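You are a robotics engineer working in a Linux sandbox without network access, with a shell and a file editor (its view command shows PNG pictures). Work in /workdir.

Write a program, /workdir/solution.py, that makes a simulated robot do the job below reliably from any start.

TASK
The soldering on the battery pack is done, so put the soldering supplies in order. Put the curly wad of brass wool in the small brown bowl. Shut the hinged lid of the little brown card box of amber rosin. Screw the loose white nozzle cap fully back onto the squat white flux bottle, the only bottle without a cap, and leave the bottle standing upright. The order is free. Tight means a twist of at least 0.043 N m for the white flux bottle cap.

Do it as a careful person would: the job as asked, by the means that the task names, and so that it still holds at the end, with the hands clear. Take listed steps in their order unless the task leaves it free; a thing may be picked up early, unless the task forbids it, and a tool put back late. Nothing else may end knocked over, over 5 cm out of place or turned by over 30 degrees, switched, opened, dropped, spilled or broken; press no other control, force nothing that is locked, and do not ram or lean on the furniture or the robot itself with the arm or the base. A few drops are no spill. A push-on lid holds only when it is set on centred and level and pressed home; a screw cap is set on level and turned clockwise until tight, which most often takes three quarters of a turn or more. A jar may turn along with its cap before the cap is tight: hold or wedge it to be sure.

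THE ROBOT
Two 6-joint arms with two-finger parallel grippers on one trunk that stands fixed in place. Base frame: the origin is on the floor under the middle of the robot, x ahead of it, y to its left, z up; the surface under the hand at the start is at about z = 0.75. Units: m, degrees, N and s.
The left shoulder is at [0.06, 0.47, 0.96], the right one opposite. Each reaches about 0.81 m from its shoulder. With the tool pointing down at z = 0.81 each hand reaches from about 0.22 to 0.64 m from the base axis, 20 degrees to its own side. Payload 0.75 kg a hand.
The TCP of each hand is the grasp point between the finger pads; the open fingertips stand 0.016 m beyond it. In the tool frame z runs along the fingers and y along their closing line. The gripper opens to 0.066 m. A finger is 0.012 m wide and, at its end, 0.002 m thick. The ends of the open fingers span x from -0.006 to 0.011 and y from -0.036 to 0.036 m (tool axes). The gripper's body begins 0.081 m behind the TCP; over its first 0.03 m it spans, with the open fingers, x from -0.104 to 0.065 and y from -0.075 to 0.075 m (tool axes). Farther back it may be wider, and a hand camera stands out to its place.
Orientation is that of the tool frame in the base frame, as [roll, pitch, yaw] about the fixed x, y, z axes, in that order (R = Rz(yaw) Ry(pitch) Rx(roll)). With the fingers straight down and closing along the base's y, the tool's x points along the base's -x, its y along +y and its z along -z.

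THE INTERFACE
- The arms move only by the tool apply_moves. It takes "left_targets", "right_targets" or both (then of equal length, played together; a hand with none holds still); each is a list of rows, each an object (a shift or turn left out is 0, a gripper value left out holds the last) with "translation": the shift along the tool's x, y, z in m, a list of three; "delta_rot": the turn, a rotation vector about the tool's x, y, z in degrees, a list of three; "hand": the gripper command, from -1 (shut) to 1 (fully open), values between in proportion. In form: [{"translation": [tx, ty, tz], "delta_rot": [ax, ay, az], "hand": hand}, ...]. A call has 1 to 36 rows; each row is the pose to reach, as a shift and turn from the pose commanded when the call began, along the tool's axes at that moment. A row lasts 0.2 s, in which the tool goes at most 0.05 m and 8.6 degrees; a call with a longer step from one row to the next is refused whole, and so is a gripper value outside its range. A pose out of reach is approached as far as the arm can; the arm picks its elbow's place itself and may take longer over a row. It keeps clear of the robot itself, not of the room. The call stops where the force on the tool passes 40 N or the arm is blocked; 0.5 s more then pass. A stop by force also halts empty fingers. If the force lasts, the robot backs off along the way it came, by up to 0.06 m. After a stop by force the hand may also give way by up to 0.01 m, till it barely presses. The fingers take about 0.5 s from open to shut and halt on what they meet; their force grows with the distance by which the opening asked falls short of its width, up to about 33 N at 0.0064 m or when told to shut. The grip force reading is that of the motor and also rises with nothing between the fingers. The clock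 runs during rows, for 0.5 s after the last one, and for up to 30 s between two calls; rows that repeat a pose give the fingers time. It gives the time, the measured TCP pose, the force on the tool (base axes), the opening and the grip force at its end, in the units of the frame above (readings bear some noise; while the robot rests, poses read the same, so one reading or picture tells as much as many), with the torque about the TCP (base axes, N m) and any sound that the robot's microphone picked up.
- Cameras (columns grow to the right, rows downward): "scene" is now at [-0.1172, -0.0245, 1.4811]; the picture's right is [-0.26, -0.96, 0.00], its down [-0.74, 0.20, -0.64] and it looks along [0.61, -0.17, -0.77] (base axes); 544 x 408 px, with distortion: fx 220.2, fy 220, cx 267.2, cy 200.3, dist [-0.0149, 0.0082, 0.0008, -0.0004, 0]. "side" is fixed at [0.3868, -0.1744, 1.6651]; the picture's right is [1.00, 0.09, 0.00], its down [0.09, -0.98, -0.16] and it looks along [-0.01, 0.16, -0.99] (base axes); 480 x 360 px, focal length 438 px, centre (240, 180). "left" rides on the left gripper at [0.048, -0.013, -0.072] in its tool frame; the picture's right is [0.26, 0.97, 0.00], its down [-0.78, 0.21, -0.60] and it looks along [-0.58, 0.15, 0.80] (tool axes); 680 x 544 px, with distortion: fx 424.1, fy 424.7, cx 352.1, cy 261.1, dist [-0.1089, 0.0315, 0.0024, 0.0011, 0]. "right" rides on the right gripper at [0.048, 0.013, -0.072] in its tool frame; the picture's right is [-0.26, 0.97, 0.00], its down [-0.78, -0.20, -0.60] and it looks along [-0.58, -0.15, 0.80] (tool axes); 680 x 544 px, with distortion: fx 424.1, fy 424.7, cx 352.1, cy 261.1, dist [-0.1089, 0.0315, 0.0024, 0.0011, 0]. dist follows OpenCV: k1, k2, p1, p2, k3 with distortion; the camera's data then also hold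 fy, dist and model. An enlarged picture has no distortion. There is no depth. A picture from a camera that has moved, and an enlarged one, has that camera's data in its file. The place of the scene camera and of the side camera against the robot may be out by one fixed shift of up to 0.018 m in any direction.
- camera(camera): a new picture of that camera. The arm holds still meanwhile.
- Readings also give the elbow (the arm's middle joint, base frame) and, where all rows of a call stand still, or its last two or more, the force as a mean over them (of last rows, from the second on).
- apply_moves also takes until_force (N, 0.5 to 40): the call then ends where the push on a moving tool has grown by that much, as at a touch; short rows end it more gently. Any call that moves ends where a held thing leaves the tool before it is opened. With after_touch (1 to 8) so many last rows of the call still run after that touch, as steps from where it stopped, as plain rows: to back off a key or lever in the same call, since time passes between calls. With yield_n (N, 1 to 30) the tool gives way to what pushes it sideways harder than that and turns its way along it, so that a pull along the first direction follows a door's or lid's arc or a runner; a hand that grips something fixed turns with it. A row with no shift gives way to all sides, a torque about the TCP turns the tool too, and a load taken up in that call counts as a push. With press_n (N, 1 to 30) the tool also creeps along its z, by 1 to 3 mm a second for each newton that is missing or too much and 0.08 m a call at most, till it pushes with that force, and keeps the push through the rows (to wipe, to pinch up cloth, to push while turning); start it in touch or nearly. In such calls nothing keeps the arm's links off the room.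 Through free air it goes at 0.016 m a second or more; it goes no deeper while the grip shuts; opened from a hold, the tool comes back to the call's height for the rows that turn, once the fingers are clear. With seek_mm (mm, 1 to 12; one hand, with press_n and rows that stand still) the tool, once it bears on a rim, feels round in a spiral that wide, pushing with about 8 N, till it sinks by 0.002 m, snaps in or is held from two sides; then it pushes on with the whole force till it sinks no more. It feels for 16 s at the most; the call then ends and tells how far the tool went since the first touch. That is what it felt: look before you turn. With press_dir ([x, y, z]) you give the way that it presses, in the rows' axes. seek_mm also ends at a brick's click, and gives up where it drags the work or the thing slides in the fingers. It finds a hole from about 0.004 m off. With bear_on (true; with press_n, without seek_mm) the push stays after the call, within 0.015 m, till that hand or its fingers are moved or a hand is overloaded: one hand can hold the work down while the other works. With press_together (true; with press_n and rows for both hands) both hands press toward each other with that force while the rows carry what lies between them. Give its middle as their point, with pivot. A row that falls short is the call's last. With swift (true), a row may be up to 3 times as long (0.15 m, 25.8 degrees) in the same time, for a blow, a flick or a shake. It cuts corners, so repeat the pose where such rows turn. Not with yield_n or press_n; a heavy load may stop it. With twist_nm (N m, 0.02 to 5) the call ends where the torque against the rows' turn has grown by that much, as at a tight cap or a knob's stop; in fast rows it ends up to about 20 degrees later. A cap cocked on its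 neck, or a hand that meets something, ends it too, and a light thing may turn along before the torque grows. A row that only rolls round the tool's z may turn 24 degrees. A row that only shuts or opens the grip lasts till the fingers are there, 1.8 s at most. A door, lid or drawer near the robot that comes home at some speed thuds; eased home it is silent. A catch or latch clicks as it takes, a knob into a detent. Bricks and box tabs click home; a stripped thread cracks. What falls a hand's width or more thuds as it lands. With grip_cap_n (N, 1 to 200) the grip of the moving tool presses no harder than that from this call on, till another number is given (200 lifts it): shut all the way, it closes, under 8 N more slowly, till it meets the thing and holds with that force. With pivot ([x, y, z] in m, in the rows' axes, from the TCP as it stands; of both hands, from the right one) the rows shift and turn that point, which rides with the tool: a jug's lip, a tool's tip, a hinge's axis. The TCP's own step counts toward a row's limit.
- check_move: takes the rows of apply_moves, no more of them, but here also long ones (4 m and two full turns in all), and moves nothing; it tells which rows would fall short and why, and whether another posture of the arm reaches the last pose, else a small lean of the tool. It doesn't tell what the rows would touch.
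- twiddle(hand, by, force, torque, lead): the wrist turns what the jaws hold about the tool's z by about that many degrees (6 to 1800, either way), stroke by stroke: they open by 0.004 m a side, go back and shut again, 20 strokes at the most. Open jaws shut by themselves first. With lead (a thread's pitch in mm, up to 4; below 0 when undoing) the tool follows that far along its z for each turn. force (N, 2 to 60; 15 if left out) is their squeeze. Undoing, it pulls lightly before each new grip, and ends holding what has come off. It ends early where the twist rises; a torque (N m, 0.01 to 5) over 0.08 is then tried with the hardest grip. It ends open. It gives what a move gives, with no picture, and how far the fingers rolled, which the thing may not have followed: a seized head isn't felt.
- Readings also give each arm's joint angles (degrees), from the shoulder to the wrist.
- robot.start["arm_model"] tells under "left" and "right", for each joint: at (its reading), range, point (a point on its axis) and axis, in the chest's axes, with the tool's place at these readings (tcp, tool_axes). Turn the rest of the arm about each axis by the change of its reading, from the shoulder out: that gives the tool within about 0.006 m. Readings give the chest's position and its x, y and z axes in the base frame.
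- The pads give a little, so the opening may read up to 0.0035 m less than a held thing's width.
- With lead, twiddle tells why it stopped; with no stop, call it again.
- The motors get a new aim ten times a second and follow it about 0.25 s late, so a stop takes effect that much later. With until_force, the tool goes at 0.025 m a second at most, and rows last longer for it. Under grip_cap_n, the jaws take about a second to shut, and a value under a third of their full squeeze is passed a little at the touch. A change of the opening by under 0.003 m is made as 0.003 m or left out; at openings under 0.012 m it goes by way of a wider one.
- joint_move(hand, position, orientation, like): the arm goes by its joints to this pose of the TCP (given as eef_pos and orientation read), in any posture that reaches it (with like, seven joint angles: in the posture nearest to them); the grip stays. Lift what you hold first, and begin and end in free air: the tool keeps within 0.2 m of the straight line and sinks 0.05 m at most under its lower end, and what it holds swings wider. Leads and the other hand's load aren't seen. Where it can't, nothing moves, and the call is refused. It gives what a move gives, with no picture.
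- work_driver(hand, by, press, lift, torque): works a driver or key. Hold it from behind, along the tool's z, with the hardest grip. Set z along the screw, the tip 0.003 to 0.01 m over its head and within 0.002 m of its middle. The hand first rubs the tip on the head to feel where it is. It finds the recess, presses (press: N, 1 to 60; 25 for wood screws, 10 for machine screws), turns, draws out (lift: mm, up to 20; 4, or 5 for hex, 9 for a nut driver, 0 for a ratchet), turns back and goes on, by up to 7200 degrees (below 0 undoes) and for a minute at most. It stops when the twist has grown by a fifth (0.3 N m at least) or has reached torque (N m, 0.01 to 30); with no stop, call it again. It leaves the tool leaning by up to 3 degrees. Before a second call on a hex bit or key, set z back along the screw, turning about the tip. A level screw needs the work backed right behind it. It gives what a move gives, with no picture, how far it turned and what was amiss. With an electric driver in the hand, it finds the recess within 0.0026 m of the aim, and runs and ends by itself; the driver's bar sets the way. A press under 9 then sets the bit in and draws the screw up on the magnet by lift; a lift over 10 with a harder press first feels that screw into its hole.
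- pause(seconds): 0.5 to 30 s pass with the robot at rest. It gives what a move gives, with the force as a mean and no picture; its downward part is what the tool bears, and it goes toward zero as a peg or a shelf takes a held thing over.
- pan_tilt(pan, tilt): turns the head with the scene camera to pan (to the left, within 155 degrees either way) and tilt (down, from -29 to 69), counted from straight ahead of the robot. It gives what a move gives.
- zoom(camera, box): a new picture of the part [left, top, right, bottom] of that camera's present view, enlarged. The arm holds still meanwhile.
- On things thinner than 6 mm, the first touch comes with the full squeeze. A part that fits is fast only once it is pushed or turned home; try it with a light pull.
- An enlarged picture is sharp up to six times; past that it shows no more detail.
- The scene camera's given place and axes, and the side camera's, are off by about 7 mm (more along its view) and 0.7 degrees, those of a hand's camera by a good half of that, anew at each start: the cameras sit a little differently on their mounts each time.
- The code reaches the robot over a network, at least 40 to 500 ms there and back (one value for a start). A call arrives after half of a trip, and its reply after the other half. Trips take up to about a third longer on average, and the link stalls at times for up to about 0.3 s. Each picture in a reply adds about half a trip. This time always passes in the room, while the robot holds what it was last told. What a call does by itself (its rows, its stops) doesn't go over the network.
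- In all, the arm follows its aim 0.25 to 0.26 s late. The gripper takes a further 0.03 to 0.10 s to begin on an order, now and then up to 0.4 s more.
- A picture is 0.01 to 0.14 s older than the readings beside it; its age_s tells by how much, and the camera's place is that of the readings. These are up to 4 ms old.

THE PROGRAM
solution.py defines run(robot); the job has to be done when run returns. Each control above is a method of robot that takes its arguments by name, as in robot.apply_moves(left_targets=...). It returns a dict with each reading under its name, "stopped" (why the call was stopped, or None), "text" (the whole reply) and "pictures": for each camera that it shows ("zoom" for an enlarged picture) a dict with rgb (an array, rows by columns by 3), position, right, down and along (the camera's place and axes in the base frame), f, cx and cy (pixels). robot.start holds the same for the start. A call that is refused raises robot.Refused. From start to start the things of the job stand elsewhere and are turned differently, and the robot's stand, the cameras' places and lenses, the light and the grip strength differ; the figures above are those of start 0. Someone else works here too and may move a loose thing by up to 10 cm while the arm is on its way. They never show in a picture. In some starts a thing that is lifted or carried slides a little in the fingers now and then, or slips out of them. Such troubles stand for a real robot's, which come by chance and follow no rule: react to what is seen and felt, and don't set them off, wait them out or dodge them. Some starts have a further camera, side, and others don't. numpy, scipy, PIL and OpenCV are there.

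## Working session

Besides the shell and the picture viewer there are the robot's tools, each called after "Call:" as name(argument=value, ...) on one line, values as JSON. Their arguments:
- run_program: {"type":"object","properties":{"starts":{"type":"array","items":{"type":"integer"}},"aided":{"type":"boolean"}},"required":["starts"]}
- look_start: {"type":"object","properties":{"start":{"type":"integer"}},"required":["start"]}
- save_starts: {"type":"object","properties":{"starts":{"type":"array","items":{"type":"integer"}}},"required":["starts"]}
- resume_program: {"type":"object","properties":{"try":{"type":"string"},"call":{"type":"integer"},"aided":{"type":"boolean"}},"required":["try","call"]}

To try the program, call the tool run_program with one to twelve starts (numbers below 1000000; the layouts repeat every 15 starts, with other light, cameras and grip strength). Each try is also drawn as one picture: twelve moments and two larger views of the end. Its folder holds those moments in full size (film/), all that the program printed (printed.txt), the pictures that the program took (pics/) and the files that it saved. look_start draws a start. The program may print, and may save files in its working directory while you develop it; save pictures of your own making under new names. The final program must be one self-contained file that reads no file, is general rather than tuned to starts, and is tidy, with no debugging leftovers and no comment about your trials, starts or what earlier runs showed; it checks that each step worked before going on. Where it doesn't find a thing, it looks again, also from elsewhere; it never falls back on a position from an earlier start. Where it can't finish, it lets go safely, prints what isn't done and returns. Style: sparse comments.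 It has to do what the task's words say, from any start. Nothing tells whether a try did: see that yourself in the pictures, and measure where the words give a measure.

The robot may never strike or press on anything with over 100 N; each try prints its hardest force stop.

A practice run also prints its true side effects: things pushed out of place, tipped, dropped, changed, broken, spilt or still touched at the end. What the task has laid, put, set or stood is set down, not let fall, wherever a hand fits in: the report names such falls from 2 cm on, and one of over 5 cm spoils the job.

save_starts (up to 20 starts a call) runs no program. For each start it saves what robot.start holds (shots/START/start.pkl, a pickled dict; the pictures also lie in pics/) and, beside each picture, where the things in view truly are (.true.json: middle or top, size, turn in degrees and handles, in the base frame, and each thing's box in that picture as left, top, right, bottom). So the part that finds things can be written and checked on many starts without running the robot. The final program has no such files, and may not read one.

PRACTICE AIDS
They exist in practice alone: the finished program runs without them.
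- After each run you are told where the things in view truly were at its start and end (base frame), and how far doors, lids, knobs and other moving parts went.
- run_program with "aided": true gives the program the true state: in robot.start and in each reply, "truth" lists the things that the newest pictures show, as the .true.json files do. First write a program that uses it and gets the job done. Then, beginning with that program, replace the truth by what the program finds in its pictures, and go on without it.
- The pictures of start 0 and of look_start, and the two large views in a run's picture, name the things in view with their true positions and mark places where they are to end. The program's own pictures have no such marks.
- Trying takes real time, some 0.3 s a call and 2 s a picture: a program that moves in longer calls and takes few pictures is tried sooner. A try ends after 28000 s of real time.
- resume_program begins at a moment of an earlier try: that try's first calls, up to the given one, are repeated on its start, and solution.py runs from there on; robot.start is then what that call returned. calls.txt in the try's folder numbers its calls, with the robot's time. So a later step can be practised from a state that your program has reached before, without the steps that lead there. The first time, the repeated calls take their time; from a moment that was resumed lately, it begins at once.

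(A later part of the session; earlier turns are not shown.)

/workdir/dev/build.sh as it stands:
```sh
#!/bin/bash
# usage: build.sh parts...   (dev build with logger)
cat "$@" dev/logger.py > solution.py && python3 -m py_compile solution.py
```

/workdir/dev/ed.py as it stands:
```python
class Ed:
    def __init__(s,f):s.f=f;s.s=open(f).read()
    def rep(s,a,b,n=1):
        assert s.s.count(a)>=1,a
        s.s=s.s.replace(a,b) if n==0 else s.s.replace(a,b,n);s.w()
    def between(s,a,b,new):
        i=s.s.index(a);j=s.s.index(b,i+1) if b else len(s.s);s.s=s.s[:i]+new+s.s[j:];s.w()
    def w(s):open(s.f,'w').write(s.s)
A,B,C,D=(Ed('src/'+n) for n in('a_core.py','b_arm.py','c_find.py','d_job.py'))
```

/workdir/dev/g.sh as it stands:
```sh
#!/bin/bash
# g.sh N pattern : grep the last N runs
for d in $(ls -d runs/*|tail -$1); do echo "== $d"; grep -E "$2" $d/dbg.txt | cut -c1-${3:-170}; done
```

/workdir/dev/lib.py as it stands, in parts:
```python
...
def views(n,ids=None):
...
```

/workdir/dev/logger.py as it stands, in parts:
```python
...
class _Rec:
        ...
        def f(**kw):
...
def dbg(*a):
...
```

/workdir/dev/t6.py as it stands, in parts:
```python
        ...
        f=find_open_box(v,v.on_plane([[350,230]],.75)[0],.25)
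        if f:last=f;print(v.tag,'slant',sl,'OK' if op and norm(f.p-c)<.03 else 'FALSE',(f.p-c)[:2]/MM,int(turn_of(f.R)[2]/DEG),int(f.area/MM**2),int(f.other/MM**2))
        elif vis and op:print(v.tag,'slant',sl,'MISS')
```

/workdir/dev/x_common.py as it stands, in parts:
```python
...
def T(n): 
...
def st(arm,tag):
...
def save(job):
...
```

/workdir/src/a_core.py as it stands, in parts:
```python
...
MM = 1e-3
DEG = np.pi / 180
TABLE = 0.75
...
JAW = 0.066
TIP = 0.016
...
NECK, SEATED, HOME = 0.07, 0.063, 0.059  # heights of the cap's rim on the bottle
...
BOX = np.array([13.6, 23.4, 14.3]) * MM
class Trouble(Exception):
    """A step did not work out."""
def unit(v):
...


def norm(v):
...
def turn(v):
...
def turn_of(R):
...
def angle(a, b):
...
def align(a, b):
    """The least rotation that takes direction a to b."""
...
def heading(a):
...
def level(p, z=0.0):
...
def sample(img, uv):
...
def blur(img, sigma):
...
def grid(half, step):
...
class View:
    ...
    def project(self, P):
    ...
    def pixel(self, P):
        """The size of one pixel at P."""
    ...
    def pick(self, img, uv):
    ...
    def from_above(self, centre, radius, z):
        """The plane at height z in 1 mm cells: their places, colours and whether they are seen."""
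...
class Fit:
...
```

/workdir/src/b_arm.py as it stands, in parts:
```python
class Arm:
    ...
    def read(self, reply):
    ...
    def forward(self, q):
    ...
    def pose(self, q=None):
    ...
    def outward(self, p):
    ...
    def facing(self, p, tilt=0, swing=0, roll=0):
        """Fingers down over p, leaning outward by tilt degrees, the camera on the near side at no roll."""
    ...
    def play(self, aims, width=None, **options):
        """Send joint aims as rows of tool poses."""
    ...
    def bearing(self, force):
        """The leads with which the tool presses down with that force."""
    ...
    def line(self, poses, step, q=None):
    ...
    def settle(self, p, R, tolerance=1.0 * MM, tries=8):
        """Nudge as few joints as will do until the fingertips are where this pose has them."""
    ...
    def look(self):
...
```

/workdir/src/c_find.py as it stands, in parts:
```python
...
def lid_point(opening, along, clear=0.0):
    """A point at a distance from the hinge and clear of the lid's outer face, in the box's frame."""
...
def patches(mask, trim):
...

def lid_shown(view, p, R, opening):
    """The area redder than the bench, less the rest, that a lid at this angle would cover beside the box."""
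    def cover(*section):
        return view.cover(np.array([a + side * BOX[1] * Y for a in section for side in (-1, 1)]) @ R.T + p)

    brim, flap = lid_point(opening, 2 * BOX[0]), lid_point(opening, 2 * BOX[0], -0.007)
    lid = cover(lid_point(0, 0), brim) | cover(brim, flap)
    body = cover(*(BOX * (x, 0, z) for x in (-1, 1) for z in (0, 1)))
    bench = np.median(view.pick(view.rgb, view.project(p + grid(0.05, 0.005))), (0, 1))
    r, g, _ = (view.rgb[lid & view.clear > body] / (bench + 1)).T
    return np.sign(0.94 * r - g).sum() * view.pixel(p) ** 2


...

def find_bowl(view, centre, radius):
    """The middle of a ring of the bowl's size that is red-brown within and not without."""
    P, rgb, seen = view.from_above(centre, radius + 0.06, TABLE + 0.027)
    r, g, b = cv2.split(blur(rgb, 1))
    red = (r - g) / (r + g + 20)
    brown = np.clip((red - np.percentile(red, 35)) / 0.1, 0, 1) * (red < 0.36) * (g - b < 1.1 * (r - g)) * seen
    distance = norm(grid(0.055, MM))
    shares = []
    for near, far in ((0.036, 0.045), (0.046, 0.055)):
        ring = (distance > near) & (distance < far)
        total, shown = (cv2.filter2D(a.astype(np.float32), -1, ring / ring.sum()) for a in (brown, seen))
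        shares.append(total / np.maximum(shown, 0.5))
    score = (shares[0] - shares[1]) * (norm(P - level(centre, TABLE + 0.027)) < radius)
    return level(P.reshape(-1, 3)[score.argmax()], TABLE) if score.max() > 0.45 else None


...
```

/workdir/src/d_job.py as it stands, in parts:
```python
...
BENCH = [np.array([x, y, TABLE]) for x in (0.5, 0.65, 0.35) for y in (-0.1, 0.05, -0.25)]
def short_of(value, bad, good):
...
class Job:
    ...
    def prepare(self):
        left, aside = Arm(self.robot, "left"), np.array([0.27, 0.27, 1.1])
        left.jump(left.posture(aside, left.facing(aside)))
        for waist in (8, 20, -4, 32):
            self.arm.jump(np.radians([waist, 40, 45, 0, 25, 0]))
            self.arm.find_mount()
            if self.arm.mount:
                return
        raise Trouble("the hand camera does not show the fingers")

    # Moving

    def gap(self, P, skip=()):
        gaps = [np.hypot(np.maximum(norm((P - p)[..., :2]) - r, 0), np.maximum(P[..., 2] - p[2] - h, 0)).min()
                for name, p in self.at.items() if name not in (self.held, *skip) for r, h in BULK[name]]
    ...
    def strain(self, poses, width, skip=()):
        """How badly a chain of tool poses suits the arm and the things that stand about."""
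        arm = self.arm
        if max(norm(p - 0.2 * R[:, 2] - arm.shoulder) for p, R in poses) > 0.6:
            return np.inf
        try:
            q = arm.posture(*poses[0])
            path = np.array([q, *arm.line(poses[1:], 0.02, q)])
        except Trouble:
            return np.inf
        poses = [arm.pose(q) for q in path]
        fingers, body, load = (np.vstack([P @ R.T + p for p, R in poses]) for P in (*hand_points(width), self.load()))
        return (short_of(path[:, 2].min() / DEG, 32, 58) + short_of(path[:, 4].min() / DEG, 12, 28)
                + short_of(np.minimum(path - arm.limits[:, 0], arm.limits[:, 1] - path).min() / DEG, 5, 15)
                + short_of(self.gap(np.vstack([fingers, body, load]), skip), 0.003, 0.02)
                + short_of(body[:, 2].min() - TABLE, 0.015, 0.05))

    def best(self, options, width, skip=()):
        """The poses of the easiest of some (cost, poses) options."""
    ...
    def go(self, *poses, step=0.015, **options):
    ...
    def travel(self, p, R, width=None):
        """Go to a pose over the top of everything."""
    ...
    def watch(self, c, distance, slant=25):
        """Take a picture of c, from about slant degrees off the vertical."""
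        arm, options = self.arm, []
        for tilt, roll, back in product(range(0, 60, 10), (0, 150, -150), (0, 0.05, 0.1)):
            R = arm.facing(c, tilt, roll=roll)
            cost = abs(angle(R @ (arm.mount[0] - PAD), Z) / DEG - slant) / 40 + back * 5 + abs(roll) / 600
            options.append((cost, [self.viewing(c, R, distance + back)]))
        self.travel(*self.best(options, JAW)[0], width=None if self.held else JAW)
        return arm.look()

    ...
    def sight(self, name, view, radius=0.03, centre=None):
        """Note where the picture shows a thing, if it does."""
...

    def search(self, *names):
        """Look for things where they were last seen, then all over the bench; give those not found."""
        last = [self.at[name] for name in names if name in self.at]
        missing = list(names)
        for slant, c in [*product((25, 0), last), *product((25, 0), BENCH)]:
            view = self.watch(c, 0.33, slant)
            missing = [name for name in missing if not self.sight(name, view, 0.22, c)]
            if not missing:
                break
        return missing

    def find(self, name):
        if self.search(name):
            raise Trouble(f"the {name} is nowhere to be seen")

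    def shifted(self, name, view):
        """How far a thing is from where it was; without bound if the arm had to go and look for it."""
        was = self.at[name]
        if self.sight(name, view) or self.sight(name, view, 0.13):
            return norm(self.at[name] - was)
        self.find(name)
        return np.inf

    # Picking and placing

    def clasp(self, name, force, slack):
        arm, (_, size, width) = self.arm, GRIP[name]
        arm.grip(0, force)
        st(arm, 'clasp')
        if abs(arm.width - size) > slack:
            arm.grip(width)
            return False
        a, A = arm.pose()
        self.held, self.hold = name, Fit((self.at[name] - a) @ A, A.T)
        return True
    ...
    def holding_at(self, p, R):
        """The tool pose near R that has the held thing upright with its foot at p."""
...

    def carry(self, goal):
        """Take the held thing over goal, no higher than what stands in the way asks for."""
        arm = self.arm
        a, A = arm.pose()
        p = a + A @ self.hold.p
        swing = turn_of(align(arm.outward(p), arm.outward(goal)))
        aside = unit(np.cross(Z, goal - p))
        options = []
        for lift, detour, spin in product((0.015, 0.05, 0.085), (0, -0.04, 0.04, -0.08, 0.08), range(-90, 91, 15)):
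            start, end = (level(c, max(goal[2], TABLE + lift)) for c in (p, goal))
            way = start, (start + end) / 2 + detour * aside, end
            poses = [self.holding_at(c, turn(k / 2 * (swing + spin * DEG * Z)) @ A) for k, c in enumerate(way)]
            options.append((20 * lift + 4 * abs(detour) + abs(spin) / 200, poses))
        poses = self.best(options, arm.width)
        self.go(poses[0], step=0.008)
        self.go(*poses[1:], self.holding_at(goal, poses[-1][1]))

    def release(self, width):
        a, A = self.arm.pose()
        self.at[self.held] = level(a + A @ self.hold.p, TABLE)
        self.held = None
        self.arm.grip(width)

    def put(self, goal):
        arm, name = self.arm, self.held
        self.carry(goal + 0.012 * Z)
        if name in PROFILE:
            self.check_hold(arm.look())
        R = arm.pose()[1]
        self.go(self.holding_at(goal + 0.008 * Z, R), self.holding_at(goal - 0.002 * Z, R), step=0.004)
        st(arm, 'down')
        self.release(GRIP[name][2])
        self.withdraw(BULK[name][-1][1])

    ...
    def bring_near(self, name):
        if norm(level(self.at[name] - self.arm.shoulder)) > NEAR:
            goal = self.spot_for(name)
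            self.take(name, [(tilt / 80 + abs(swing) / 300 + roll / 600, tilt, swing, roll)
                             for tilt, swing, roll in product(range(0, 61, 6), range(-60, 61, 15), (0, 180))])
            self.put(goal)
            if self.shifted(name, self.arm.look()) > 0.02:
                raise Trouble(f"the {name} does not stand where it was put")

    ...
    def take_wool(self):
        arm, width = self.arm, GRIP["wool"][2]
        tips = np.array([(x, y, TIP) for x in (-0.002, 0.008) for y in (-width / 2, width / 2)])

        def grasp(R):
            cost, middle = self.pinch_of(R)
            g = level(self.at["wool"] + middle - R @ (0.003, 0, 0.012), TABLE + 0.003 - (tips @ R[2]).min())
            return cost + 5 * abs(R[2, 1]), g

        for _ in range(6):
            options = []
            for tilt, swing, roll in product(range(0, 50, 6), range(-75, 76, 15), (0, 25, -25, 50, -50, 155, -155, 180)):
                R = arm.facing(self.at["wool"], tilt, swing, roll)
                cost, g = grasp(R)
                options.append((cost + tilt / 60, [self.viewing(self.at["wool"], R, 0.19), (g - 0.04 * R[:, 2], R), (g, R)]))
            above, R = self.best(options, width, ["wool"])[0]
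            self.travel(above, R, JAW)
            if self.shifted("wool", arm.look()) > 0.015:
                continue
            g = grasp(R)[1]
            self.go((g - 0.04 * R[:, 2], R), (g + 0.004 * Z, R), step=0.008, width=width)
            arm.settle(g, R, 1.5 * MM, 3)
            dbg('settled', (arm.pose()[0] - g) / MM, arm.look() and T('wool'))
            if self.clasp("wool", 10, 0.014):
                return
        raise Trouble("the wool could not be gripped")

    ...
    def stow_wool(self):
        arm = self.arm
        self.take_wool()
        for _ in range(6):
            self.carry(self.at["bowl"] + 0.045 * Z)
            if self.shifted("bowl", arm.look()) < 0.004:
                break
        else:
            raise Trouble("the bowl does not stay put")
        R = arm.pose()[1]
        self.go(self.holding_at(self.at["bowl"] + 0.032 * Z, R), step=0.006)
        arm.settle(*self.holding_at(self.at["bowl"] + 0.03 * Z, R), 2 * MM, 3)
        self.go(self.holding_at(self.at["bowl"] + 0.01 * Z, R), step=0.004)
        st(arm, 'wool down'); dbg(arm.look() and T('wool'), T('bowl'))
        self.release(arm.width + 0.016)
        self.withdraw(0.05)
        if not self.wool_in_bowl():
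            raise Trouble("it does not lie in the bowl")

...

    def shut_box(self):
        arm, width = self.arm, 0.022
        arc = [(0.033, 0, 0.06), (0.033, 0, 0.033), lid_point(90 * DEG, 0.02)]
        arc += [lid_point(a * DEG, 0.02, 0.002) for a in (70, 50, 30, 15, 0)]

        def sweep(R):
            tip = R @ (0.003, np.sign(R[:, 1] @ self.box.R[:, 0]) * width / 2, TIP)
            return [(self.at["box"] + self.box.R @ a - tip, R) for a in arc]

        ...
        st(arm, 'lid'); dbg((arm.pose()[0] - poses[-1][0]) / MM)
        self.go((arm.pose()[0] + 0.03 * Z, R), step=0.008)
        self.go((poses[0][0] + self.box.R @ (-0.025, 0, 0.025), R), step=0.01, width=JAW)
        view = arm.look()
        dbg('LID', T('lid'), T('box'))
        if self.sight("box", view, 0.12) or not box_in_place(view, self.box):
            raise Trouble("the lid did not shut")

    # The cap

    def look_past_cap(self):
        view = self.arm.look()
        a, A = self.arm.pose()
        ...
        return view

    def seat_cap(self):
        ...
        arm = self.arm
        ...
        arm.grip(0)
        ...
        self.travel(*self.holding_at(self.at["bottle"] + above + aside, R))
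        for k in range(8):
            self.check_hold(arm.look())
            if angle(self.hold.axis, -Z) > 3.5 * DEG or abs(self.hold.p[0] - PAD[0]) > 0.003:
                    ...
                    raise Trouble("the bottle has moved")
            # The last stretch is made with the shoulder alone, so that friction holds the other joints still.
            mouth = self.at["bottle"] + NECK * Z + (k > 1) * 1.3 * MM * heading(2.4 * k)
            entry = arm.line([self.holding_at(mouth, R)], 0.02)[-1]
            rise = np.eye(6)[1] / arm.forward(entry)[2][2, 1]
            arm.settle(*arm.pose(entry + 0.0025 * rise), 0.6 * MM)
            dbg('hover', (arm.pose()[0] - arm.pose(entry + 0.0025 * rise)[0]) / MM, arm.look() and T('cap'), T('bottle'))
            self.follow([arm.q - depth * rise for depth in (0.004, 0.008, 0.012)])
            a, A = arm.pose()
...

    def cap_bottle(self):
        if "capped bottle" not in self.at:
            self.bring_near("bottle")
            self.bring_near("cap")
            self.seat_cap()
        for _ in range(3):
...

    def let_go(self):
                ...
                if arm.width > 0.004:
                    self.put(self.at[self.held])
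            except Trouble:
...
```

```bash
cd /workdir
python3 - <<'EOF'
exec(open('dev/ed.py').read())
C.between("def lid_shown(","def find_bowl(",'''def tint(view, p):
    """For each pixel, how much redder it is than the bench around p."""
    r, g, _ = cv2.split(view.rgb + 1)
    return r / g / np.median(view.pick(r / g, view.project(p + grid(0.07, 0.005))))


def lid_shown(view, box):
    """The card-brown area that shows where the raised lid of the box would be."""
    def cover(*section):
        return view.cover(np.array([a + side * BOX[1] * Y for a in section for side in (-1, 1)]) @ box.R.T + box.p)

    lid = cover(lid_point(0, 0), lid_point(115 * DEG, 2 * BOX[0]))
    body = cover(*((BOX + 2 * MM) * (x, 0, z) for x in (-1, 1) for z in (0, 1)))
    return (tint(view, box.p)[lid & view.clear > body] > 1.04).sum() * view.pixel(box.p) ** 2


def find_open_box(view, centre, radius):
    """An amber rectangle of the rosin's size with a lid along one side, which becomes its +x side."""
    P, rgb, seen = view.from_above(centre, radius + 0.03, TABLE + BOX[2] - MM)
    r, g, b = cv2.split(blur(rgb, 1))
    amber = (r - b > 70) & (g > 0.45 * r) & (g < r)
    found = []
    for patch in patches(amber & seen & (r > 0.8 * cv2.dilate(r * amber, np.ones((21, 21)))), 9):
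        middle, sides, degrees = cv2.minAreaRect(P[patch][:, :2].astype(np.float32))
        if 0.016 < min(sides) < 0.031 and 0.033 < max(sides) < 0.052 and patch.sum() * MM ** 2 > 0.8 * np.prod(sides):
            yaw = degrees + 90 * (sides[0] > sides[1])
            a, b = (Fit(level(middle, TABLE), turn((yaw + flip) * DEG * Z)) for flip in (0, 180))
            lead = lid_shown(view, a) - lid_shown(view, b)
            found += [(lead, a), (-lead, b)]
    lead, box = max(found, key=lambda f: f[0], default=(0, None))
    if box: box.area = lead
    return box if lead > 80 * MM ** 2 else None


def label_shown(view, centre):
    """Whether the green band on the outside of the lid faces up."""
    P = grid(0.04, MM) + level(centre, TABLE + BOX[2])
    r, _, b = cv2.split(sample(view.rgb, view.project(P)))
    green = (sample(tint(view, centre), view.project(P)) < 0.88) & (b > 0.75 * r)
    dbg('label', [patch.sum() for patch in patches(green, 5)])
    return any(patch.sum() > 130 for patch in patches(green, 5))


''')
D.rep("short_of(path[:, 2].min() / DEG, 32, 58)","3 * short_of(path[:, 2].min() / DEG, 42, 58)")
D.rep('''        for tilt, roll, back in product(range(0, 60, 10), (0, 150, -150), (0, 0.05, 0.1)):
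            R = arm.facing(c, tilt, roll=roll)''','''        for tilt, (swing, roll), back in product(range(0, 60, 9), ((0, 0), (25, 165)), (0, 0.05, 0.1)):
            R = arm.facing(c, tilt, swing, roll)''')
D.rep("abs(roll) / 600\n            options.append((cost, [self.viewing","roll / 600\n            options.append((cost, [self.viewing")
D.rep("[0], width=None if self.held else JAW)","[0], JAW)")
D.between("    def search(self","    # Picking",'''    def search(self, *names):
        """Look for things where they were last seen, then all over the bench; forget those not found."""
        last = [self.at[name] for name in names if name in self.at]
        missing = list(names)
        for slant, c in [*product((25, 0), last), *product((25, 0), BENCH)]:
            view = self.watch(c, 0.33, slant)
            missing = [name for name in missing if not self.sight(name, view, 0.22, c)]
            if not missing:
                break
        for name in missing:
            self.at.pop(name, None)

    def need(self, *names):
        for name in names:
            if name not in self.at:
                raise Trouble(f"the {name} is nowhere to be seen")

    def survey(self, *names):
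        """Find these things anew, and with them the tall ones that could be in the way."""
        self.search(*(["capped bottle"] if "capped bottle" in self.at else ["cap", "bottle"]), *names)
        self.need(*names)

    def shifted(self, name, view):
        """How far a thing is from where it was; without bound if the arm had to go and look for it."""
        was = self.at[name]
        if self.sight(name, view) or self.sight(name, view, 0.13):
            return norm(self.at[name] - was)
        if self.held:
            raise Trouble(f"the {name} is not where it was")
        self.search(name)
        self.need(name)
        return np.inf

''')
D.rep('''            if self.arm.mount:
                return
        raise Trouble("the hand camera does not show the fingers")
''','''            if self.arm.mount:
                break
        else:
            raise Trouble("the hand camera does not show the fingers")
        self.survey()
        for slant in (0, 60) if "bottle" in self.at else ():
            self.sight("bottle", self.watch(self.at["bottle"] + 0.03 * Z, 0.2, slant), 0.06)
''')
D.between("    def carry(self","    def release(",'''    def swung(self, goal, spin):
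        """The turn about the vertical with which the hand reaches over to goal."""
        return turn_of(align(self.arm.outward(self.arm.pose()[0]), self.arm.outward(goal))) + spin * DEG * Z

    def carry_high(self, goal):
        A = self.arm.pose()[1]
        options = [(abs(spin) / 200, [self.holding_at(goal, turn(self.swung(goal, spin)) @ A)])
                   for spin in range(-90, 91, 15)]
        self.travel(*self.best(options, self.arm.width)[0])

    def carry_low(self, goal):
        """Take the held thing to goal, around what stands in the way if that can be done."""
        a, A = self.arm.pose()
        p = a + A @ self.hold.p
        aside = unit(np.cross(Z, goal - p))
        options = []
        for lift, detour, spin in product((0.015, 0.05, 0.085), (0, -0.04, 0.04, -0.08, 0.08), range(-90, 91, 15)):
            start, end = level(p, TABLE + lift), level(goal, TABLE + lift)
            way = start, (start + end) / 2 + detour * aside, end
            poses = [self.holding_at(c, turn(k / 2 * self.swung(goal, spin)) @ A) for k, c in enumerate(way)]
            options.append((20 * lift + 4 * abs(detour) + abs(spin) / 200, poses))
        poses = self.best(options, self.arm.width)
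        self.go(poses[0], step=0.008)
        self.go(*poses[1:], self.holding_at(goal, poses[-1][1]))

''')
D.rep("        self.carry(goal + 0.012 * Z)\n","")
D.rep("            self.put(goal)\n","            self.carry_low(goal + 0.012 * Z)\n            self.put(goal)\n")
D.rep('''        self.take_wool()
        for _ in range(6):
            self.carry(self.at["bowl"] + 0.045 * Z)
''','''        self.survey("wool", "bowl")
        self.take_wool()
        for _ in range(6):
            self.carry_high(self.at["bowl"] + 0.045 * Z)
''')
D.rep("TABLE + 0.003 - (tips","TABLE + MM - (tips")
D.rep("arm.settle(g, R, 1.5 * MM, 3)","arm.settle(g, R, MM, 2)")
D.between("    def shut_box(","    # The cap",'''    def sweep_lid(self):
        """Draw one fingertip along the lid's arc from behind, and press the lid down."""
        arm, width = self.arm, 0.024
        arc = [(0.033, 0, 0.06), (0.033, 0, 0.033), lid_point(90 * DEG, 0.02)]
        arc += [lid_point(a * DEG, 0.02, 0.002) for a in (70, 50, 30, 15, 0)]

        def sweep(R):
            tip = R @ (0.003, np.sign(R[:, 1] @ self.box.R[:, 0]) * width / 2, TIP)
            return [(self.box.p + self.box.R @ a - tip, R) for a in arc]

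        options = []
        for tilt, swing, roll in product(range(5, 61, 5), range(-60, 61, 15), range(-170, 181, 10)):
            R = arm.facing(self.box.p, tilt, swing, roll)
            askew = np.arccos(min(1, abs(R[:, 1] @ self.box.R[:, 0]))) / DEG
            if askew < 45:
                options.append((tilt / 80 + (askew / 20) ** 2 + 0.5 * (R[2, 0] < 0), sweep(R)))
        above, R = self.best(options, width, ["box"])[0]
        self.travel(above + self.box.R @ (-0.025, 0, 0.025), R, JAW)
        view = arm.look()
        if angle(view.p - self.box.p, Z) < 25 * DEG:
            self.sight("box", view)
        poses = sweep(R)
        self.go(poses[0], step=0.008, width=width)
        self.go(*poses[1:], step=0.004)
        arm.play([arm.q + arm.bearing(3)] * 3)
        st(arm, 'lid'); dbg('LID', (arm.pose()[0] - poses[-1][0]) / MM, R[2, 0])
        p = arm.pose()[0]
        self.go((p + 0.03 * Z, R), step=0.008)
        return p[2] - poses[-1][0][2] < 0.006

    def shut_box(self):
        self.survey("box")
        pressed = False
        for _ in range(5):
            view = self.watch(self.at["box"], 0.22, 0)
            if not self.sight("box", view, 0.1):
                if not label_shown(view, self.at["box"]):
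                    self.survey("box")
                    continue
                if pressed:
                    dbg('SHUT', T('lid'), T('box'))
                    return
            pressed = self.sweep_lid()
        raise Trouble("the lid does not stay shut")

''')
D.rep('''            entry = arm.line([self.holding_at(mouth, R)], 0.02)[-1]
            rise = np.eye(6)[1] / arm.forward(entry)[2][2, 1]
            arm.settle(*arm.pose(entry + 0.0025 * rise), 0.6 * MM)
            dbg('hover', (arm.pose()[0] - arm.pose(entry + 0.0025 * rise)[0]) / MM, arm.look() and T('cap'), T('bottle'))
''','''            arm.settle(*self.holding_at(mouth, R), 0.5 * MM, 12)
            dbg('hover', (arm.pose()[0] - self.holding_at(self.at["bottle"] + NECK * Z, R)[0]) / MM, arm.look() and T('cap'), T('bottle'))
            # The last stretch is made with the shoulder alone, so that friction holds the other joints still.
            rise = np.eye(6)[1] / arm.forward(arm.q)[2][2, 1]
''')
D.rep('''            # The last stretch is made with the shoulder alone, so that friction holds the other joints still.
            mouth = self.at["bottle"] + NECK * Z + (k > 1) * 1.3 * MM * heading(2.4 * k)''','''            mouth = self.at["bottle"] + (NECK + 0.0025) * Z + (k > 2) * MM * heading(2.4 * k - 3)''')
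D.rep("for k in range(8):\n            self.check_hold","for k in range(10):\n            self.check_hold")
D.rep('''    def cap_bottle(self):
        if "capped bottle" not in self.at:
''','''    def cap_bottle(self):
        self.survey()
        if "capped bottle" not in self.at:
            self.need("bottle", "cap")
''')
D.rep('''                    self.put(self.at[self.held])''','''                    self.carry_high(self.at[self.held] + 0.012 * Z)
                    self.put(self.at[self.held])''')
EOF
echo "dbg=lambda *a:None" >> dev/lib.py
sed -i 's/,int(f.other\/MM\*\*2))/)/' dev/t6.py; python3 dev/t6.py '016*' '018*' '019*' > /tmp/o; grep -c OK /tmp/o; grep -v OK /tmp/o | tr '\n' ';'; echo; awk '/OK/{if ($NF<200 || $(NF-1)>8 || $(NF-1)<-8) print}' /tmp/o
cat > dev/e9.py <<'EOF'
def run(robot):
    job=Job(robot);job.prepare()
    for step in(job.stow_wool,job.shut_box,job.cap_bottle):
      for k in range(3):
        dbg('STEP',step.__name__);save(job)
        try: step();break
        except Trouble as e:
            dbg('TROUBLE',e);print(step.__name__,e);job.let_go()
EOF
dev/build.sh src/*.py dev/x_common.py dev/e9.py
```

```text
87
018.2:18 slant 54 MISS;018.4:15 slant 36 MISS;018.4:18 slant 55 MISS;018.4:28 slant 55 MISS;018.4:31 slant 44 MISS;018.7:15 slant 39 MISS;019.3:15 slant 36 MISS;019.3:42 slant 2 MISS;019.3:43 slant 2 MISS;019.5:48 slant 25 MISS;019.5:61 slant 27 MISS;019.5:75 slant 26 MISS;019.5:89 slant 26 MISS;019.5:102 slant 27 MISS;019.5:115 slant 27 MISS;019.5:132 slant 26 MISS;019.8:18 slant 60 MISS;019.8:20 slant 68 MISS;019.8:46 slant 22 MISS;019.8:67 slant 23 MISS;019.8:88 slant 23 MISS;019.8:109 slant 23 MISS;019.8:130 slant 23 MISS;019.8:151 slant 23 MISS;019.8:175 slant 23 MISS;019.8:196 slant 23 MISS;019.8:217 slant 23 MISS;019.8:238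 slant 23 MISS;019.8:259 slant 23 MISS;019.8:280 slant 23 MISS;019.8:335 slant 66 MISS;
019.6:35 slant 33 OK [-5.84 -6.7 ] 180 160
```

```bash
cd /workdir; python3 - <<'EOF'
exec(open('dev/ed.py').read())
C.rep("amber = (r - b > 70) & (g > 0.45 * r) & (g < r)","amber = (r - b > 70) & (g > 0.45 * r) & (g < r) | (r > 0.95 * view.rgb[..., 0].max()) & (r - b > 25)")
C.rep("lead > 80 * MM","lead > 170 * MM")
EOF
python3 dev/t6.py '016*' '018*' '019*[136]' > /tmp/o; grep -c OK /tmp/o; grep -v OK /tmp/o | tr '\n' ';'; echo; awk '/OK/{printf "%s/%s/%s ",$3,$(NF-1),$NF}' /tmp/o; dev/build.sh src/*.py dev/x_common.py dev/e9.py
```

```text
36
018.2:18 slant 54 MISS;018.4:18 slant 55 MISS;018.4:28 slant 55 MISS;
33/0/926 3/0/786 3/0/809 36/0/888 4/0/927 4/0/926 31/0/965 2/0/884 2/0/873 36/0/906 44/0/933 5/0/770 5/0/764 38/0/903 53/0/1061 44/0/1092 3/0/868 3/0/863 39/-2/864 52/-2/972 2/0/752 2/0/750 36/0/905 3/0/893 3/0/888 39/0/937 3/0/882 3/0/867 36/0/898 2/0/672 2/0/641 42/0/968 6/2/815 6/0/838 7/0/540 7/0/537 
```

Call:
run_program(starts=[6,9,10,11,12,13,14], aided=true)

```text
start 6: the program ran to its end; ended at 498 s after 291 calls; force stops 0; side effects: none; picture: runs/020_start6/film.png
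truly, at the start (base frame, m): brass wool wad middle [0.518, -0.029, 0.758], turned -110.0 degrees; brown scrap bowl middle [0.563, -0.26, 0.764], turned 160.0 degrees; rosin box lid middle [0.519, 0.07, 0.779], turned to 110.0 degrees (shut 0.0, open 140.0); white flux bottle middle [0.603, -0.054, 0.785], turned 94.0 degrees; red balance wire middle [0.331, 0.131, 0.798]; white balance wire middle [0.322, 0.115, 0.797]; yellow balance wire middle [0.328, 0.14, 0.795]; red power lead middle [0.275, 0.112, 0.79]; bare battery pack middle [0.347, 0.124, 0.773], turned -106.0 degrees; grey power lead middle [0.409, 0.191, 0.779]; work lamp head middle [0.562, 0.243, 0.919], turned to -0.0 degrees (shut -35.0, open 35.0); iron switch middle [0.354, -0.115, 0.773], turned to -12.0 degrees (shut -12.0, open 12.0); solder wire middle [0.463, 0.192, 0.78]; tweezers leg middle [0.337, 0.237, 0.754], turned to -0.0 degrees (shut 0.0, open 5.0); pink wire offcut middle [0.421, 0.2, 0.751]; soldering iron middle [0.378, -0.067, 0.76], turned -118.0 degrees
truly, at the end (base frame, m): brass wool wad middle [0.424, -0.003, 0.764], turned 118.0 degrees; brown scrap bowl middle [0.577, -0.266, 0.764], turned 157.0 degrees; rosin box lid middle [0.519, 0.07, 0.779], turned to 110.0 degrees (shut 0.0, open 140.0); white flux bottle middle [0.466, -0.159, 0.785], turned -24.0 degrees; white flux bottle cap middle [0.466, -0.159, 0.827], turned -134.0 degrees; combination pliers middle [0.402, -0.251, 0.758], turned -90.0 degrees; iron switch middle [0.35, -0.12, 0.773], turned to -12.0 degrees (shut -12.0, open 12.0); pliers handle middle [0.374, -0.273, 0.758], turned to 0.0 degrees (shut 0.0, open 32.0); soldering iron middle [0.375, -0.073, 0.76], turned -118.0 degrees; iron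 cord middle [0.381, -0.345, 0.682]; rosin box middle [0.5, 0.07, 0.757], turned -90.0 degrees; red half case middle [0.4, -0.478, 0.76], turned -87.0 degrees; white balance wire middle [0.322, 0.115, 0.797]; yellow balance wire middle [0.328, 0.14, 0.795]; red balance wire middle [0.331, 0.131, 0.798]; bare battery pack middle [0.347, 0.124, 0.773], turned -106.0 degrees
truly, parts that move: rosin box lid turns from 0 (shut) to 140 (open) degrees: 110 at the start, 110 to 110 on the way, 110 at the end; work lamp head turns from -35 (shut) to 35 (open) degrees: -0 at the start, -0 to -0 on the way, -0 at the end; iron switch turns from -12 (shut) to 12 (open) degrees: -12 at the start, -12 to -12 on the way, -12 at the end; tweezers leg turns from 0 (shut) to 5 (open) degrees: -0 at the start, -0 to -0 on the way, -0 at the end; pliers handle turns from 0 (shut) to 32 (open) degrees: 0 at the start, 0 to 0 on the way, 0 at the end; glue gun trigger turns from 0 (shut) to 20 (open) degrees: -0 at the start, -0 to -0 on the way, -0 at the end
stow_wool the bowl is not where it was
stow_wool the arm stopped: stopped in row 6 (right hand): the held thing left the tool; the commanded pose is now the measured one
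stow_wool the arm stopped: stopped in row 7 (right hand): the held thing left the tool; the commanded pose is now the measured one
shut_box there is no free way
shut_box there is no free way
shut_box there is no free way

start 9: the program ran to its end; ended at 340 s after 225 calls; force stops 0; side effects: none; picture: runs/020_start9/film.png
truly, at the start (base frame, m): brass wool wad middle [0.493, -0.053, 0.758], turned -61.0 degrees; brown scrap bowl middle [0.613, -0.234, 0.764], turned -13.0 degrees; rosin box lid middle [0.519, 0.07, 0.779], turned to 110.0 degrees (shut 0.0, open 140.0); white flux bottle middle [0.576, -0.028, 0.785], turned -95.0 degrees; iron switch middle [0.354, -0.115, 0.773], turned to -12.0 degrees (shut -12.0, open 12.0); red balance wire middle [0.331, 0.131, 0.798]; white balance wire middle [0.322, 0.115, 0.797]; yellow balance wire middle [0.328, 0.14, 0.795]; soldering iron middle [0.378, -0.067, 0.76], turned -118.0 degrees; red power lead middle [0.275, 0.112, 0.79]; bare battery pack middle [0.347, 0.124, 0.773], turned -106.0 degrees; combination pliers middle [0.402, -0.251, 0.758], turned -90.0 degrees; grey power lead middle [0.409, 0.191, 0.779]; work lamp head middle [0.562, 0.244, 0.919], turned to -0.0 degrees (shut -35.0, open 35.0); pliers handle middle [0.375, -0.273, 0.758], turned to 0.0 degrees (shut 0.0, open 32.0); solder wire middle [0.463, 0.192, 0.78]
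truly, at the end (base frame, m): brass wool wad middle [0.616, -0.232, 0.773], turned -96.0 degrees; brown scrap bowl middle [0.615, -0.234, 0.764], turned -13.0 degrees; rosin box lid middle [0.497, 0.069, 0.765], turned to -0.0 degrees (shut 0.0, open 140.0); white flux bottle middle [0.444, -0.142, 0.785], turned 165.0 degrees; white flux bottle cap middle [0.444, -0.142, 0.827], turned 4.0 degrees; iron switch middle [0.354, -0.115, 0.773], turned to -12.0 degrees (shut -12.0, open 12.0); combination pliers middle [0.402, -0.251, 0.758], turned -90.0 degrees; soldering iron middle [0.378, -0.067, 0.76], turned -118.0 degrees; pliers handle middle [0.375, -0.273, 0.758], turned to 0.0 degrees (shut 0.0, open 32.0); iron cord middle [0.382, -0.344, 0.683]; rosin box middle [0.499, 0.069, 0.757], turned -90.0 degrees; white balance wire middle [0.322, 0.115, 0.797]; red half case middle [0.4, -0.478, 0.76], turned -87.0 degrees; red power lead middle [0.275, 0.112, 0.79]; bare battery pack middle [0.347, 0.124, 0.773], turned -106.0 degrees; red balance wire middle [0.331, 0.131, 0.798]
truly, parts that move: rosin box lid turns from 0 (shut) to 140 (open) degrees: 110 at the start, -0 to 110 on the way, -0 at the end; iron switch turns from -12 (shut) to 12 (open) degrees: -12 at the start, -12 to -12 on the way, -12 at the end; work lamp head turns from -35 (shut) to 35 (open) degrees: -0 at the start, -0 to -0 on the way, -0 at the end; pliers handle turns from 0 (shut) to 32 (open) degrees: 0 at the start, 0 to 0 on the way, 0 at the end; tweezers leg turns from 0 (shut) to 5 (open) degrees: -0 at the start, -0 to -0 on the way, -0 at the end; glue gun trigger turns from 0 (shut) to 20 (open) degrees: -0 at the start, -0 to -0 on the way, -0 at the end

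start 10: the program ran to its end; ended at 319 s after 205 calls; force stops 0; side effects: none; picture: runs/020_start10/film.png
truly, at the start (base frame, m): brass wool wad middle [0.476, 0.005, 0.758], turned 93.0 degrees; brown scrap bowl middle [0.51, -0.202, 0.764], turned -75.0 degrees; rosin box lid middle [0.469, 0.12, 0.779], turned to 110.0 degrees (shut 0.0, open 140.0); white flux bottle middle [0.567, 0.015, 0.785], turned -143.0 degrees; work lamp head middle [0.512, 0.294, 0.919], turned to -0.0 degrees (shut -35.0, open 35.0); red balance wire middle [0.281, 0.181, 0.798]; white balance wire middle [0.272, 0.165, 0.797]; yellow balance wire middle [0.278, 0.19, 0.795]; iron switch middle [0.304, -0.065, 0.773], turned to -12.0 degrees (shut -12.0, open 12.0); red power lead middle [0.225, 0.162, 0.79]; soldering iron middle [0.328, -0.017, 0.76], turned -118.0 degrees; bare battery pack middle [0.297, 0.174, 0.773], turned -106.0 degrees; grey power lead middle [0.359, 0.241, 0.779]; solder wire middle [0.413, 0.242, 0.78]; combination pliers middle [0.352, -0.201, 0.758], turned -90.0 degrees; pliers handle middle [0.325, -0.223, 0.758], turned to 0.0 degrees (shut 0.0, open 32.0)
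truly, at the end (base frame, m): brass wool wad middle [0.512, -0.204, 0.77], turned 81.0 degrees; brown scrap bowl middle [0.51, -0.202, 0.764], turned -75.0 degrees; rosin box lid middle [0.447, 0.12, 0.765], turned to -0.0 degrees (shut 0.0, open 140.0); white flux bottle middle [0.421, -0.108, 0.785], turned 66.0 degrees; white flux bottle cap middle [0.421, -0.108, 0.827], turned -91.0 degrees; combination pliers middle [0.352, -0.201, 0.758], turned -90.0 degrees; pliers handle middle [0.325, -0.223, 0.758], turned to 0.0 degrees (shut 0.0, open 32.0); iron switch middle [0.304, -0.065, 0.773], turned to -12.0 degrees (shut -12.0, open 12.0); soldering iron middle [0.328, -0.017, 0.76], turned -118.0 degrees; iron cord middle [0.332, -0.294, 0.683]; red half case middle [0.35, -0.428, 0.76], turned -87.0 degrees; work lamp head middle [0.512, 0.294, 0.919], turned to -0.0 degrees (shut -35.0, open 35.0); red balance wire middle [0.281, 0.181, 0.798]; yellow balance wire middle [0.278, 0.19, 0.795]; rosin box middle [0.45, 0.12, 0.757], turned -91.0 degrees; white balance wire middle [0.272, 0.165, 0.797]
truly, parts that move: rosin box lid turns from 0 (shut) to 140 (open) degrees: 110 at the start, -0 to 110 on the way, -0 at the end; work lamp head turns from -35 (shut) to 35 (open) degrees: -0 at the start, -0 to -0 on the way, -0 at the end; iron switch turns from -12 (shut) to 12 (open) degrees: -12 at the start, -12 to -12 on the way, -12 at the end; pliers handle turns from 0 (shut) to 32 (open) degrees: 0 at the start, 0 to 0 on the way, 0 at the end; tweezers leg turns from 0 (shut) to 5 (open) degrees: -0 at the start, -0 to -0 on the way, -0 at the end; glue gun trigger turns from 0 (shut) to 20 (open) degrees: -0 at the start, -0 to -0 on the way, -0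 at the end

start 11: the program ran to its end; ended at 333 s after 198 calls; force stops 0; side effects: none; picture: runs/020_start11/film.png
truly, at the start (base frame, m): brass wool wad middle [0.502, -0.107, 0.758], turned -178.0 degrees; brown scrap bowl middle [0.549, -0.317, 0.764], turned -85.0 degrees; rosin box lid middle [0.519, 0.07, 0.779], turned to 110.0 degrees (shut 0.0, open 140.0); white flux bottle middle [0.574, -0.044, 0.785], turned -87.0 degrees; white balance wire middle [0.322, 0.115, 0.797]; red balance wire middle [0.331, 0.131, 0.798]; yellow balance wire middle [0.328, 0.14, 0.795]; red power lead middle [0.275, 0.112, 0.79]; bare battery pack middle [0.347, 0.124, 0.773], turned -106.0 degrees; grey power lead middle [0.409, 0.191, 0.779]; iron switch middle [0.354, -0.115, 0.773], turned to -12.0 degrees (shut -12.0, open 12.0); combination pliers middle [0.402, -0.251, 0.758], turned -90.0 degrees; pliers handle middle [0.374, -0.273, 0.758], turned to 0.0 degrees (shut 0.0, open 32.0); solder wire middle [0.463, 0.192, 0.78]; soldering iron middle [0.378, -0.067, 0.76], turned -118.0 degrees; rosin box middle [0.5, 0.07, 0.757], turned -90.0 degrees
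truly, at the end (base frame, m): brass wool wad middle [0.552, -0.317, 0.773], turned 160.0 degrees; brown scrap bowl middle [0.549, -0.317, 0.764], turned -85.0 degrees; rosin box lid middle [0.497, 0.069, 0.765], turned to -0.0 degrees (shut 0.0, open 140.0); white flux bottle middle [0.468, -0.154, 0.785], turned 64.0 degrees; white flux bottle cap middle [0.468, -0.154, 0.827], turned -179.0 degrees; combination pliers middle [0.402, -0.251, 0.758], turned -90.0 degrees; iron switch middle [0.354, -0.115, 0.773], turned to -12.0 degrees (shut -12.0, open 12.0); pliers handle middle [0.374, -0.273, 0.758], turned to 0.0 degrees (shut 0.0, open 32.0); soldering iron middle [0.378, -0.067, 0.76], turned -118.0 degrees; iron cord middle [0.381, -0.344, 0.683]; rosin box middle [0.499, 0.069, 0.757], turned -90.0 degrees; red half case middle [0.4, -0.478, 0.76], turned -87.0 degrees; white balance wire middle [0.322, 0.115, 0.797]; yellow balance wire middle [0.328, 0.14, 0.795]; red balance wire middle [0.331, 0.131, 0.798]; bare battery pack middle [0.347, 0.124, 0.773], turned -106.0 degrees
truly, parts that move: rosin box lid turns from 0 (shut) to 140 (open) degrees: 110 at the start, -0 to 110 on the way, -0 at the end; iron switch turns from -12 (shut) to 12 (open) degrees: -12 at the start, -12 to -12 on the way, -12 at the end; pliers handle turns from 0 (shut) to 32 (open) degrees: 0 at the start, 0 to 0 on the way, 0 at the end; work lamp head turns from -35 (shut) to 35 (open) degrees: -0 at the start, -0 to -0 on the way, -0 at the end; tweezers leg turns from 0 (shut) to 5 (open) degrees: -0 at the start, -0 to -0 on the way, -0 at the end; glue gun trigger turns from 0 (shut) to 20 (open) degrees: -0 at the start, -0 to -0 on the way, -0 at the end

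start 12: the program ran to its end; ended at 329 s after 223 calls; force stops 0; side effects: none; picture: runs/020_start12/film.png
truly, at the start (base frame, m): brass wool wad middle [0.434, -0.117, 0.758], turned -90.0 degrees; brown scrap bowl middle [0.546, -0.28, 0.764], turned 163.0 degrees; rosin box lid middle [0.469, 0.02, 0.779], turned to 110.0 degrees (shut 0.0, open 140.0); white flux bottle middle [0.512, -0.072, 0.785], turned -4.0 degrees; red balance wire middle [0.281, 0.081, 0.798]; white balance wire middle [0.272, 0.065, 0.797]; yellow balance wire middle [0.278, 0.09, 0.795]; red power lead middle [0.225, 0.062, 0.79]; bare battery pack middle [0.297, 0.074, 0.773], turned -106.0 degrees; combination pliers middle [0.352, -0.301, 0.758], turned -90.0 degrees; pliers handle middle [0.325, -0.323, 0.758], turned to 0.0 degrees (shut 0.0, open 32.0); iron switch middle [0.304, -0.165, 0.773], turned to -12.0 degrees (shut -12.0, open 12.0); grey power lead middle [0.359, 0.141, 0.779]; work lamp head middle [0.512, 0.194, 0.919], turned to -0.0 degrees (shut -35.0, open 35.0); soldering iron middle [0.328, -0.117, 0.76], turned -118.0 degrees; solder wire middle [0.413, 0.142, 0.78]
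truly, at the end (base frame, m): brass wool wad middle [0.548, -0.279, 0.773], turned -120.0 degrees; brown scrap bowl middle [0.547, -0.28, 0.764], turned 163.0 degrees; rosin box lid middle [0.447, 0.019, 0.765], turned to -0.0 degrees (shut 0.0, open 140.0); white flux bottle middle [0.447, -0.115, 0.785], turned -160.0 degrees; white flux bottle cap middle [0.447, -0.115, 0.827], turned -95.0 degrees; iron switch middle [0.304, -0.165, 0.773], turned to -12.0 degrees (shut -12.0, open 12.0); soldering iron middle [0.328, -0.117, 0.76], turned -118.0 degrees; combination pliers middle [0.352, -0.301, 0.758], turned -90.0 degrees; pliers handle middle [0.325, -0.323, 0.758], turned to 0.0 degrees (shut 0.0, open 32.0); rosin box middle [0.449, 0.019, 0.757], turned -90.0 degrees; white balance wire middle [0.272, 0.065, 0.797]; bare battery pack middle [0.297, 0.074, 0.773], turned -106.0 degrees; red balance wire middle [0.281, 0.081, 0.798]; yellow balance wire middle [0.278, 0.09, 0.795]; red power lead middle [0.225, 0.062, 0.79]; plywood slat middle [0.559, 0.044, 0.752], turned -90.0 degrees
truly, parts that move: rosin box lid turns from 0 (shut) to 140 (open) degrees: 110 at the start, -0 to 110 on the way, -0 at the end; pliers handle turns from 0 (shut) to 32 (open) degrees: 0 at the start, 0 to 0 on the way, 0 at the end; iron switch turns from -12 (shut) to 12 (open) degrees: -12 at the start, -12 to -12 on the way, -12 at the end; work lamp head turns from -35 (shut) to 35 (open) degrees: -0 at the start, -0 to -0 on the way, -0 at the end; grey spare knob turns from -135 (shut) to 135 (open) degrees: -0 at the start, -0 to -0 on the way, -0 at the end; tweezers leg turns from 0 (shut) to 5 (open) degrees: -0 at the start, -0 to -0 on the way, -0 at the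 end; glue gun trigger turns from 0 (shut) to 20 (open) degrees: -0 at the start, -0 to -0 on the way, -0 at the end
cap_bottle the cap has slipped

start 13: the program ran to its end; ended at 348 s after 255 calls; force stops 0; side effects: none; picture: runs/020_start13/film.png
truly, at the start (base frame, m): brass wool wad middle [0.479, -0.089, 0.758], turned 162.0 degrees; brown scrap bowl middle [0.569, -0.199, 0.764], turned -89.0 degrees; rosin box lid middle [0.469, 0.07, 0.779], turned to 110.0 degrees (shut 0.0, open 140.0); white flux bottle middle [0.567, -0.058, 0.785], turned 58.0 degrees; work lamp head middle [0.512, 0.244, 0.919], turned to -0.0 degrees (shut -35.0, open 35.0); grey power lead middle [0.359, 0.191, 0.779]; solder wire middle [0.413, 0.192, 0.78]; solder spool middle [0.425, 0.19, 0.763], turned -90.0 degrees; bare battery pack middle [0.297, 0.124, 0.773], turned -106.0 degrees; pink wire offcut middle [0.371, 0.2, 0.751]; battery case lid middle [0.402, 0.272, 0.765], turned 88.0 degrees; rosin box middle [0.45, 0.07, 0.757], turned -90.0 degrees; steel tweezers middle [0.287, 0.251, 0.754], turned -69.0 degrees; red power lead middle [0.225, 0.112, 0.79]; tweezers leg middle [0.287, 0.237, 0.754], turned to -0.0 degrees (shut 0.0, open 5.0); combination pliers middle [0.352, -0.251, 0.758], turned -90.0 degrees
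truly, at the end (base frame, m): brass wool wad middle [0.575, -0.197, 0.773], turned -154.0 degrees; brown scrap bowl middle [0.57, -0.199, 0.764], turned -88.0 degrees; rosin box lid middle [0.446, 0.068, 0.765], turned to -0.0 degrees (shut 0.0, open 140.0); white flux bottle middle [0.468, -0.106, 0.785], turned -86.0 degrees; white flux bottle cap middle [0.468, -0.106, 0.827], turned 168.0 degrees; iron switch middle [0.304, -0.115, 0.773], turned to -12.0 degrees (shut -12.0, open 12.0); soldering iron middle [0.328, -0.067, 0.76], turned -118.0 degrees; combination pliers middle [0.352, -0.251, 0.758], turned -90.0 degrees; pliers handle middle [0.325, -0.273, 0.758], turned to 0.0 degrees (shut 0.0, open 32.0); rosin box middle [0.448, 0.068, 0.757], turned -90.0 degrees; iron cord middle [0.332, -0.344, 0.683]; work lamp head middle [0.512, 0.244, 0.919], turned to -0.0 degrees (shut -35.0, open 35.0); bare battery pack middle [0.297, 0.124, 0.773], turned -106.0 degrees; plywood slat middle [0.559, 0.094, 0.752], turned -90.0 degrees; red power lead middle [0.225, 0.112, 0.79]; red test probe middle [0.564, 0.093, 0.759], turned -94.0 degrees
truly, parts that move: rosin box lid turns from 0 (shut) to 140 (open) degrees: 110 at the start, -0 to 110 on the way, -0 at the end; work lamp head turns from -35 (shut) to 35 (open) degrees: -0 at the start, -0 to -0 on the way, -0 at the end; tweezers leg turns from 0 (shut) to 5 (open) degrees: -0 at the start, -0 to -0 on the way, -0 at the end; pliers handle turns from 0 (shut) to 32 (open) degrees: 0 at the start, 0 to 0 on the way, 0 at the end; iron switch turns from -12 (shut) to 12 (open) degrees: -12 at the start, -12 to -12 on the way, -12 at the end; glue gun trigger turns from 0 (shut) to 20 (open) degrees: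 -0 at the start, -0 to -0 on the way, -0 at the end
stow_wool the arm stopped: stopped in row 3 (right hand): the held thing left the tool; the commanded pose is now the measured one
cap_bottle the bottle has slipped
cap_bottle the arm stopped: stopped in row 12 (right hand): the held thing left the tool; the commanded pose is now the measured one

start 14: the program ran to its end; ended at 287 s after 204 calls; force stops 0; side effects: none; picture: runs/020_start14/film.png
truly, at the start (base frame, m): brass wool wad middle [0.51, -0.103, 0.758], turned 13.0 degrees; brown scrap bowl middle [0.549, -0.26, 0.764], turned -4.0 degrees; rosin box lid middle [0.519, 0.07, 0.779], turned to 110.0 degrees (shut 0.0, open 140.0); white flux bottle middle [0.603, -0.043, 0.785], turned 107.0 degrees; red balance wire middle [0.331, 0.131, 0.798]; white balance wire middle [0.322, 0.115, 0.797]; yellow balance wire middle [0.328, 0.14, 0.795]; red power lead middle [0.275, 0.112, 0.79]; bare battery pack middle [0.347, 0.124, 0.773], turned -106.0 degrees; grey power lead middle [0.409, 0.191, 0.779]; solder wire middle [0.463, 0.192, 0.78]; work lamp head middle [0.562, 0.243, 0.919], turned to -0.0 degrees (shut -35.0, open 35.0); tweezers leg middle [0.337, 0.237, 0.754], turned to -0.0 degrees (shut 0.0, open 5.0); pink wire offcut middle [0.421, 0.2, 0.751]; steel tweezers middle [0.337, 0.251, 0.754], turned -69.0 degrees; solder spool middle [0.475, 0.19, 0.763], turned -90.0 degrees
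truly, at the end (base frame, m): brass wool wad middle [0.546, -0.26, 0.772], turned -1.0 degrees; brown scrap bowl middle [0.549, -0.26, 0.764], turned -4.0 degrees; rosin box lid middle [0.497, 0.07, 0.765], turned to -0.0 degrees (shut 0.0, open 140.0); white flux bottle middle [0.469, -0.158, 0.785], turned 80.0 degrees; white flux bottle cap middle [0.469, -0.158, 0.827], turned -62.0 degrees; combination pliers middle [0.402, -0.251, 0.758], turned -90.0 degrees; iron switch middle [0.354, -0.115, 0.773], turned to -12.0 degrees (shut -12.0, open 12.0); pliers handle middle [0.374, -0.273, 0.758], turned to 0.0 degrees (shut 0.0, open 32.0); soldering iron middle [0.378, -0.067, 0.76], turned -118.0 degrees; iron cord middle [0.381, -0.344, 0.683]; rosin box middle [0.499, 0.07, 0.757], turned -90.0 degrees; red half case middle [0.4, -0.478, 0.76], turned -87.0 degrees; white balance wire middle [0.322, 0.115, 0.797]; yellow balance wire middle [0.328, 0.14, 0.795]; red balance wire middle [0.331, 0.131, 0.798]; red power lead middle [0.275, 0.112, 0.79]
truly, parts that move: rosin box lid turns from 0 (shut) to 140 (open) degrees: 110 at the start, -0 to 110 on the way, -0 at the end; work lamp head turns from -35 (shut) to 35 (open) degrees: -0 at the start, -0 to -0 on the way, -0 at the end; tweezers leg turns from 0 (shut) to 5 (open) degrees: -0 at the start, -0 to -0 on the way, -0 at the end; iron switch turns from -12 (shut) to 12 (open) degrees: -12 at the start, -12 to -12 on the way, -12 at the end; pliers handle turns from 0 (shut) to 32 (open) degrees: 0 at the start, 0 to 0 on the way, 0 at the end; glue gun trigger turns from 0 (shut) to 20 (open) degrees: -0 at the start, -0 to -0 on the way, -0 at the end
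```

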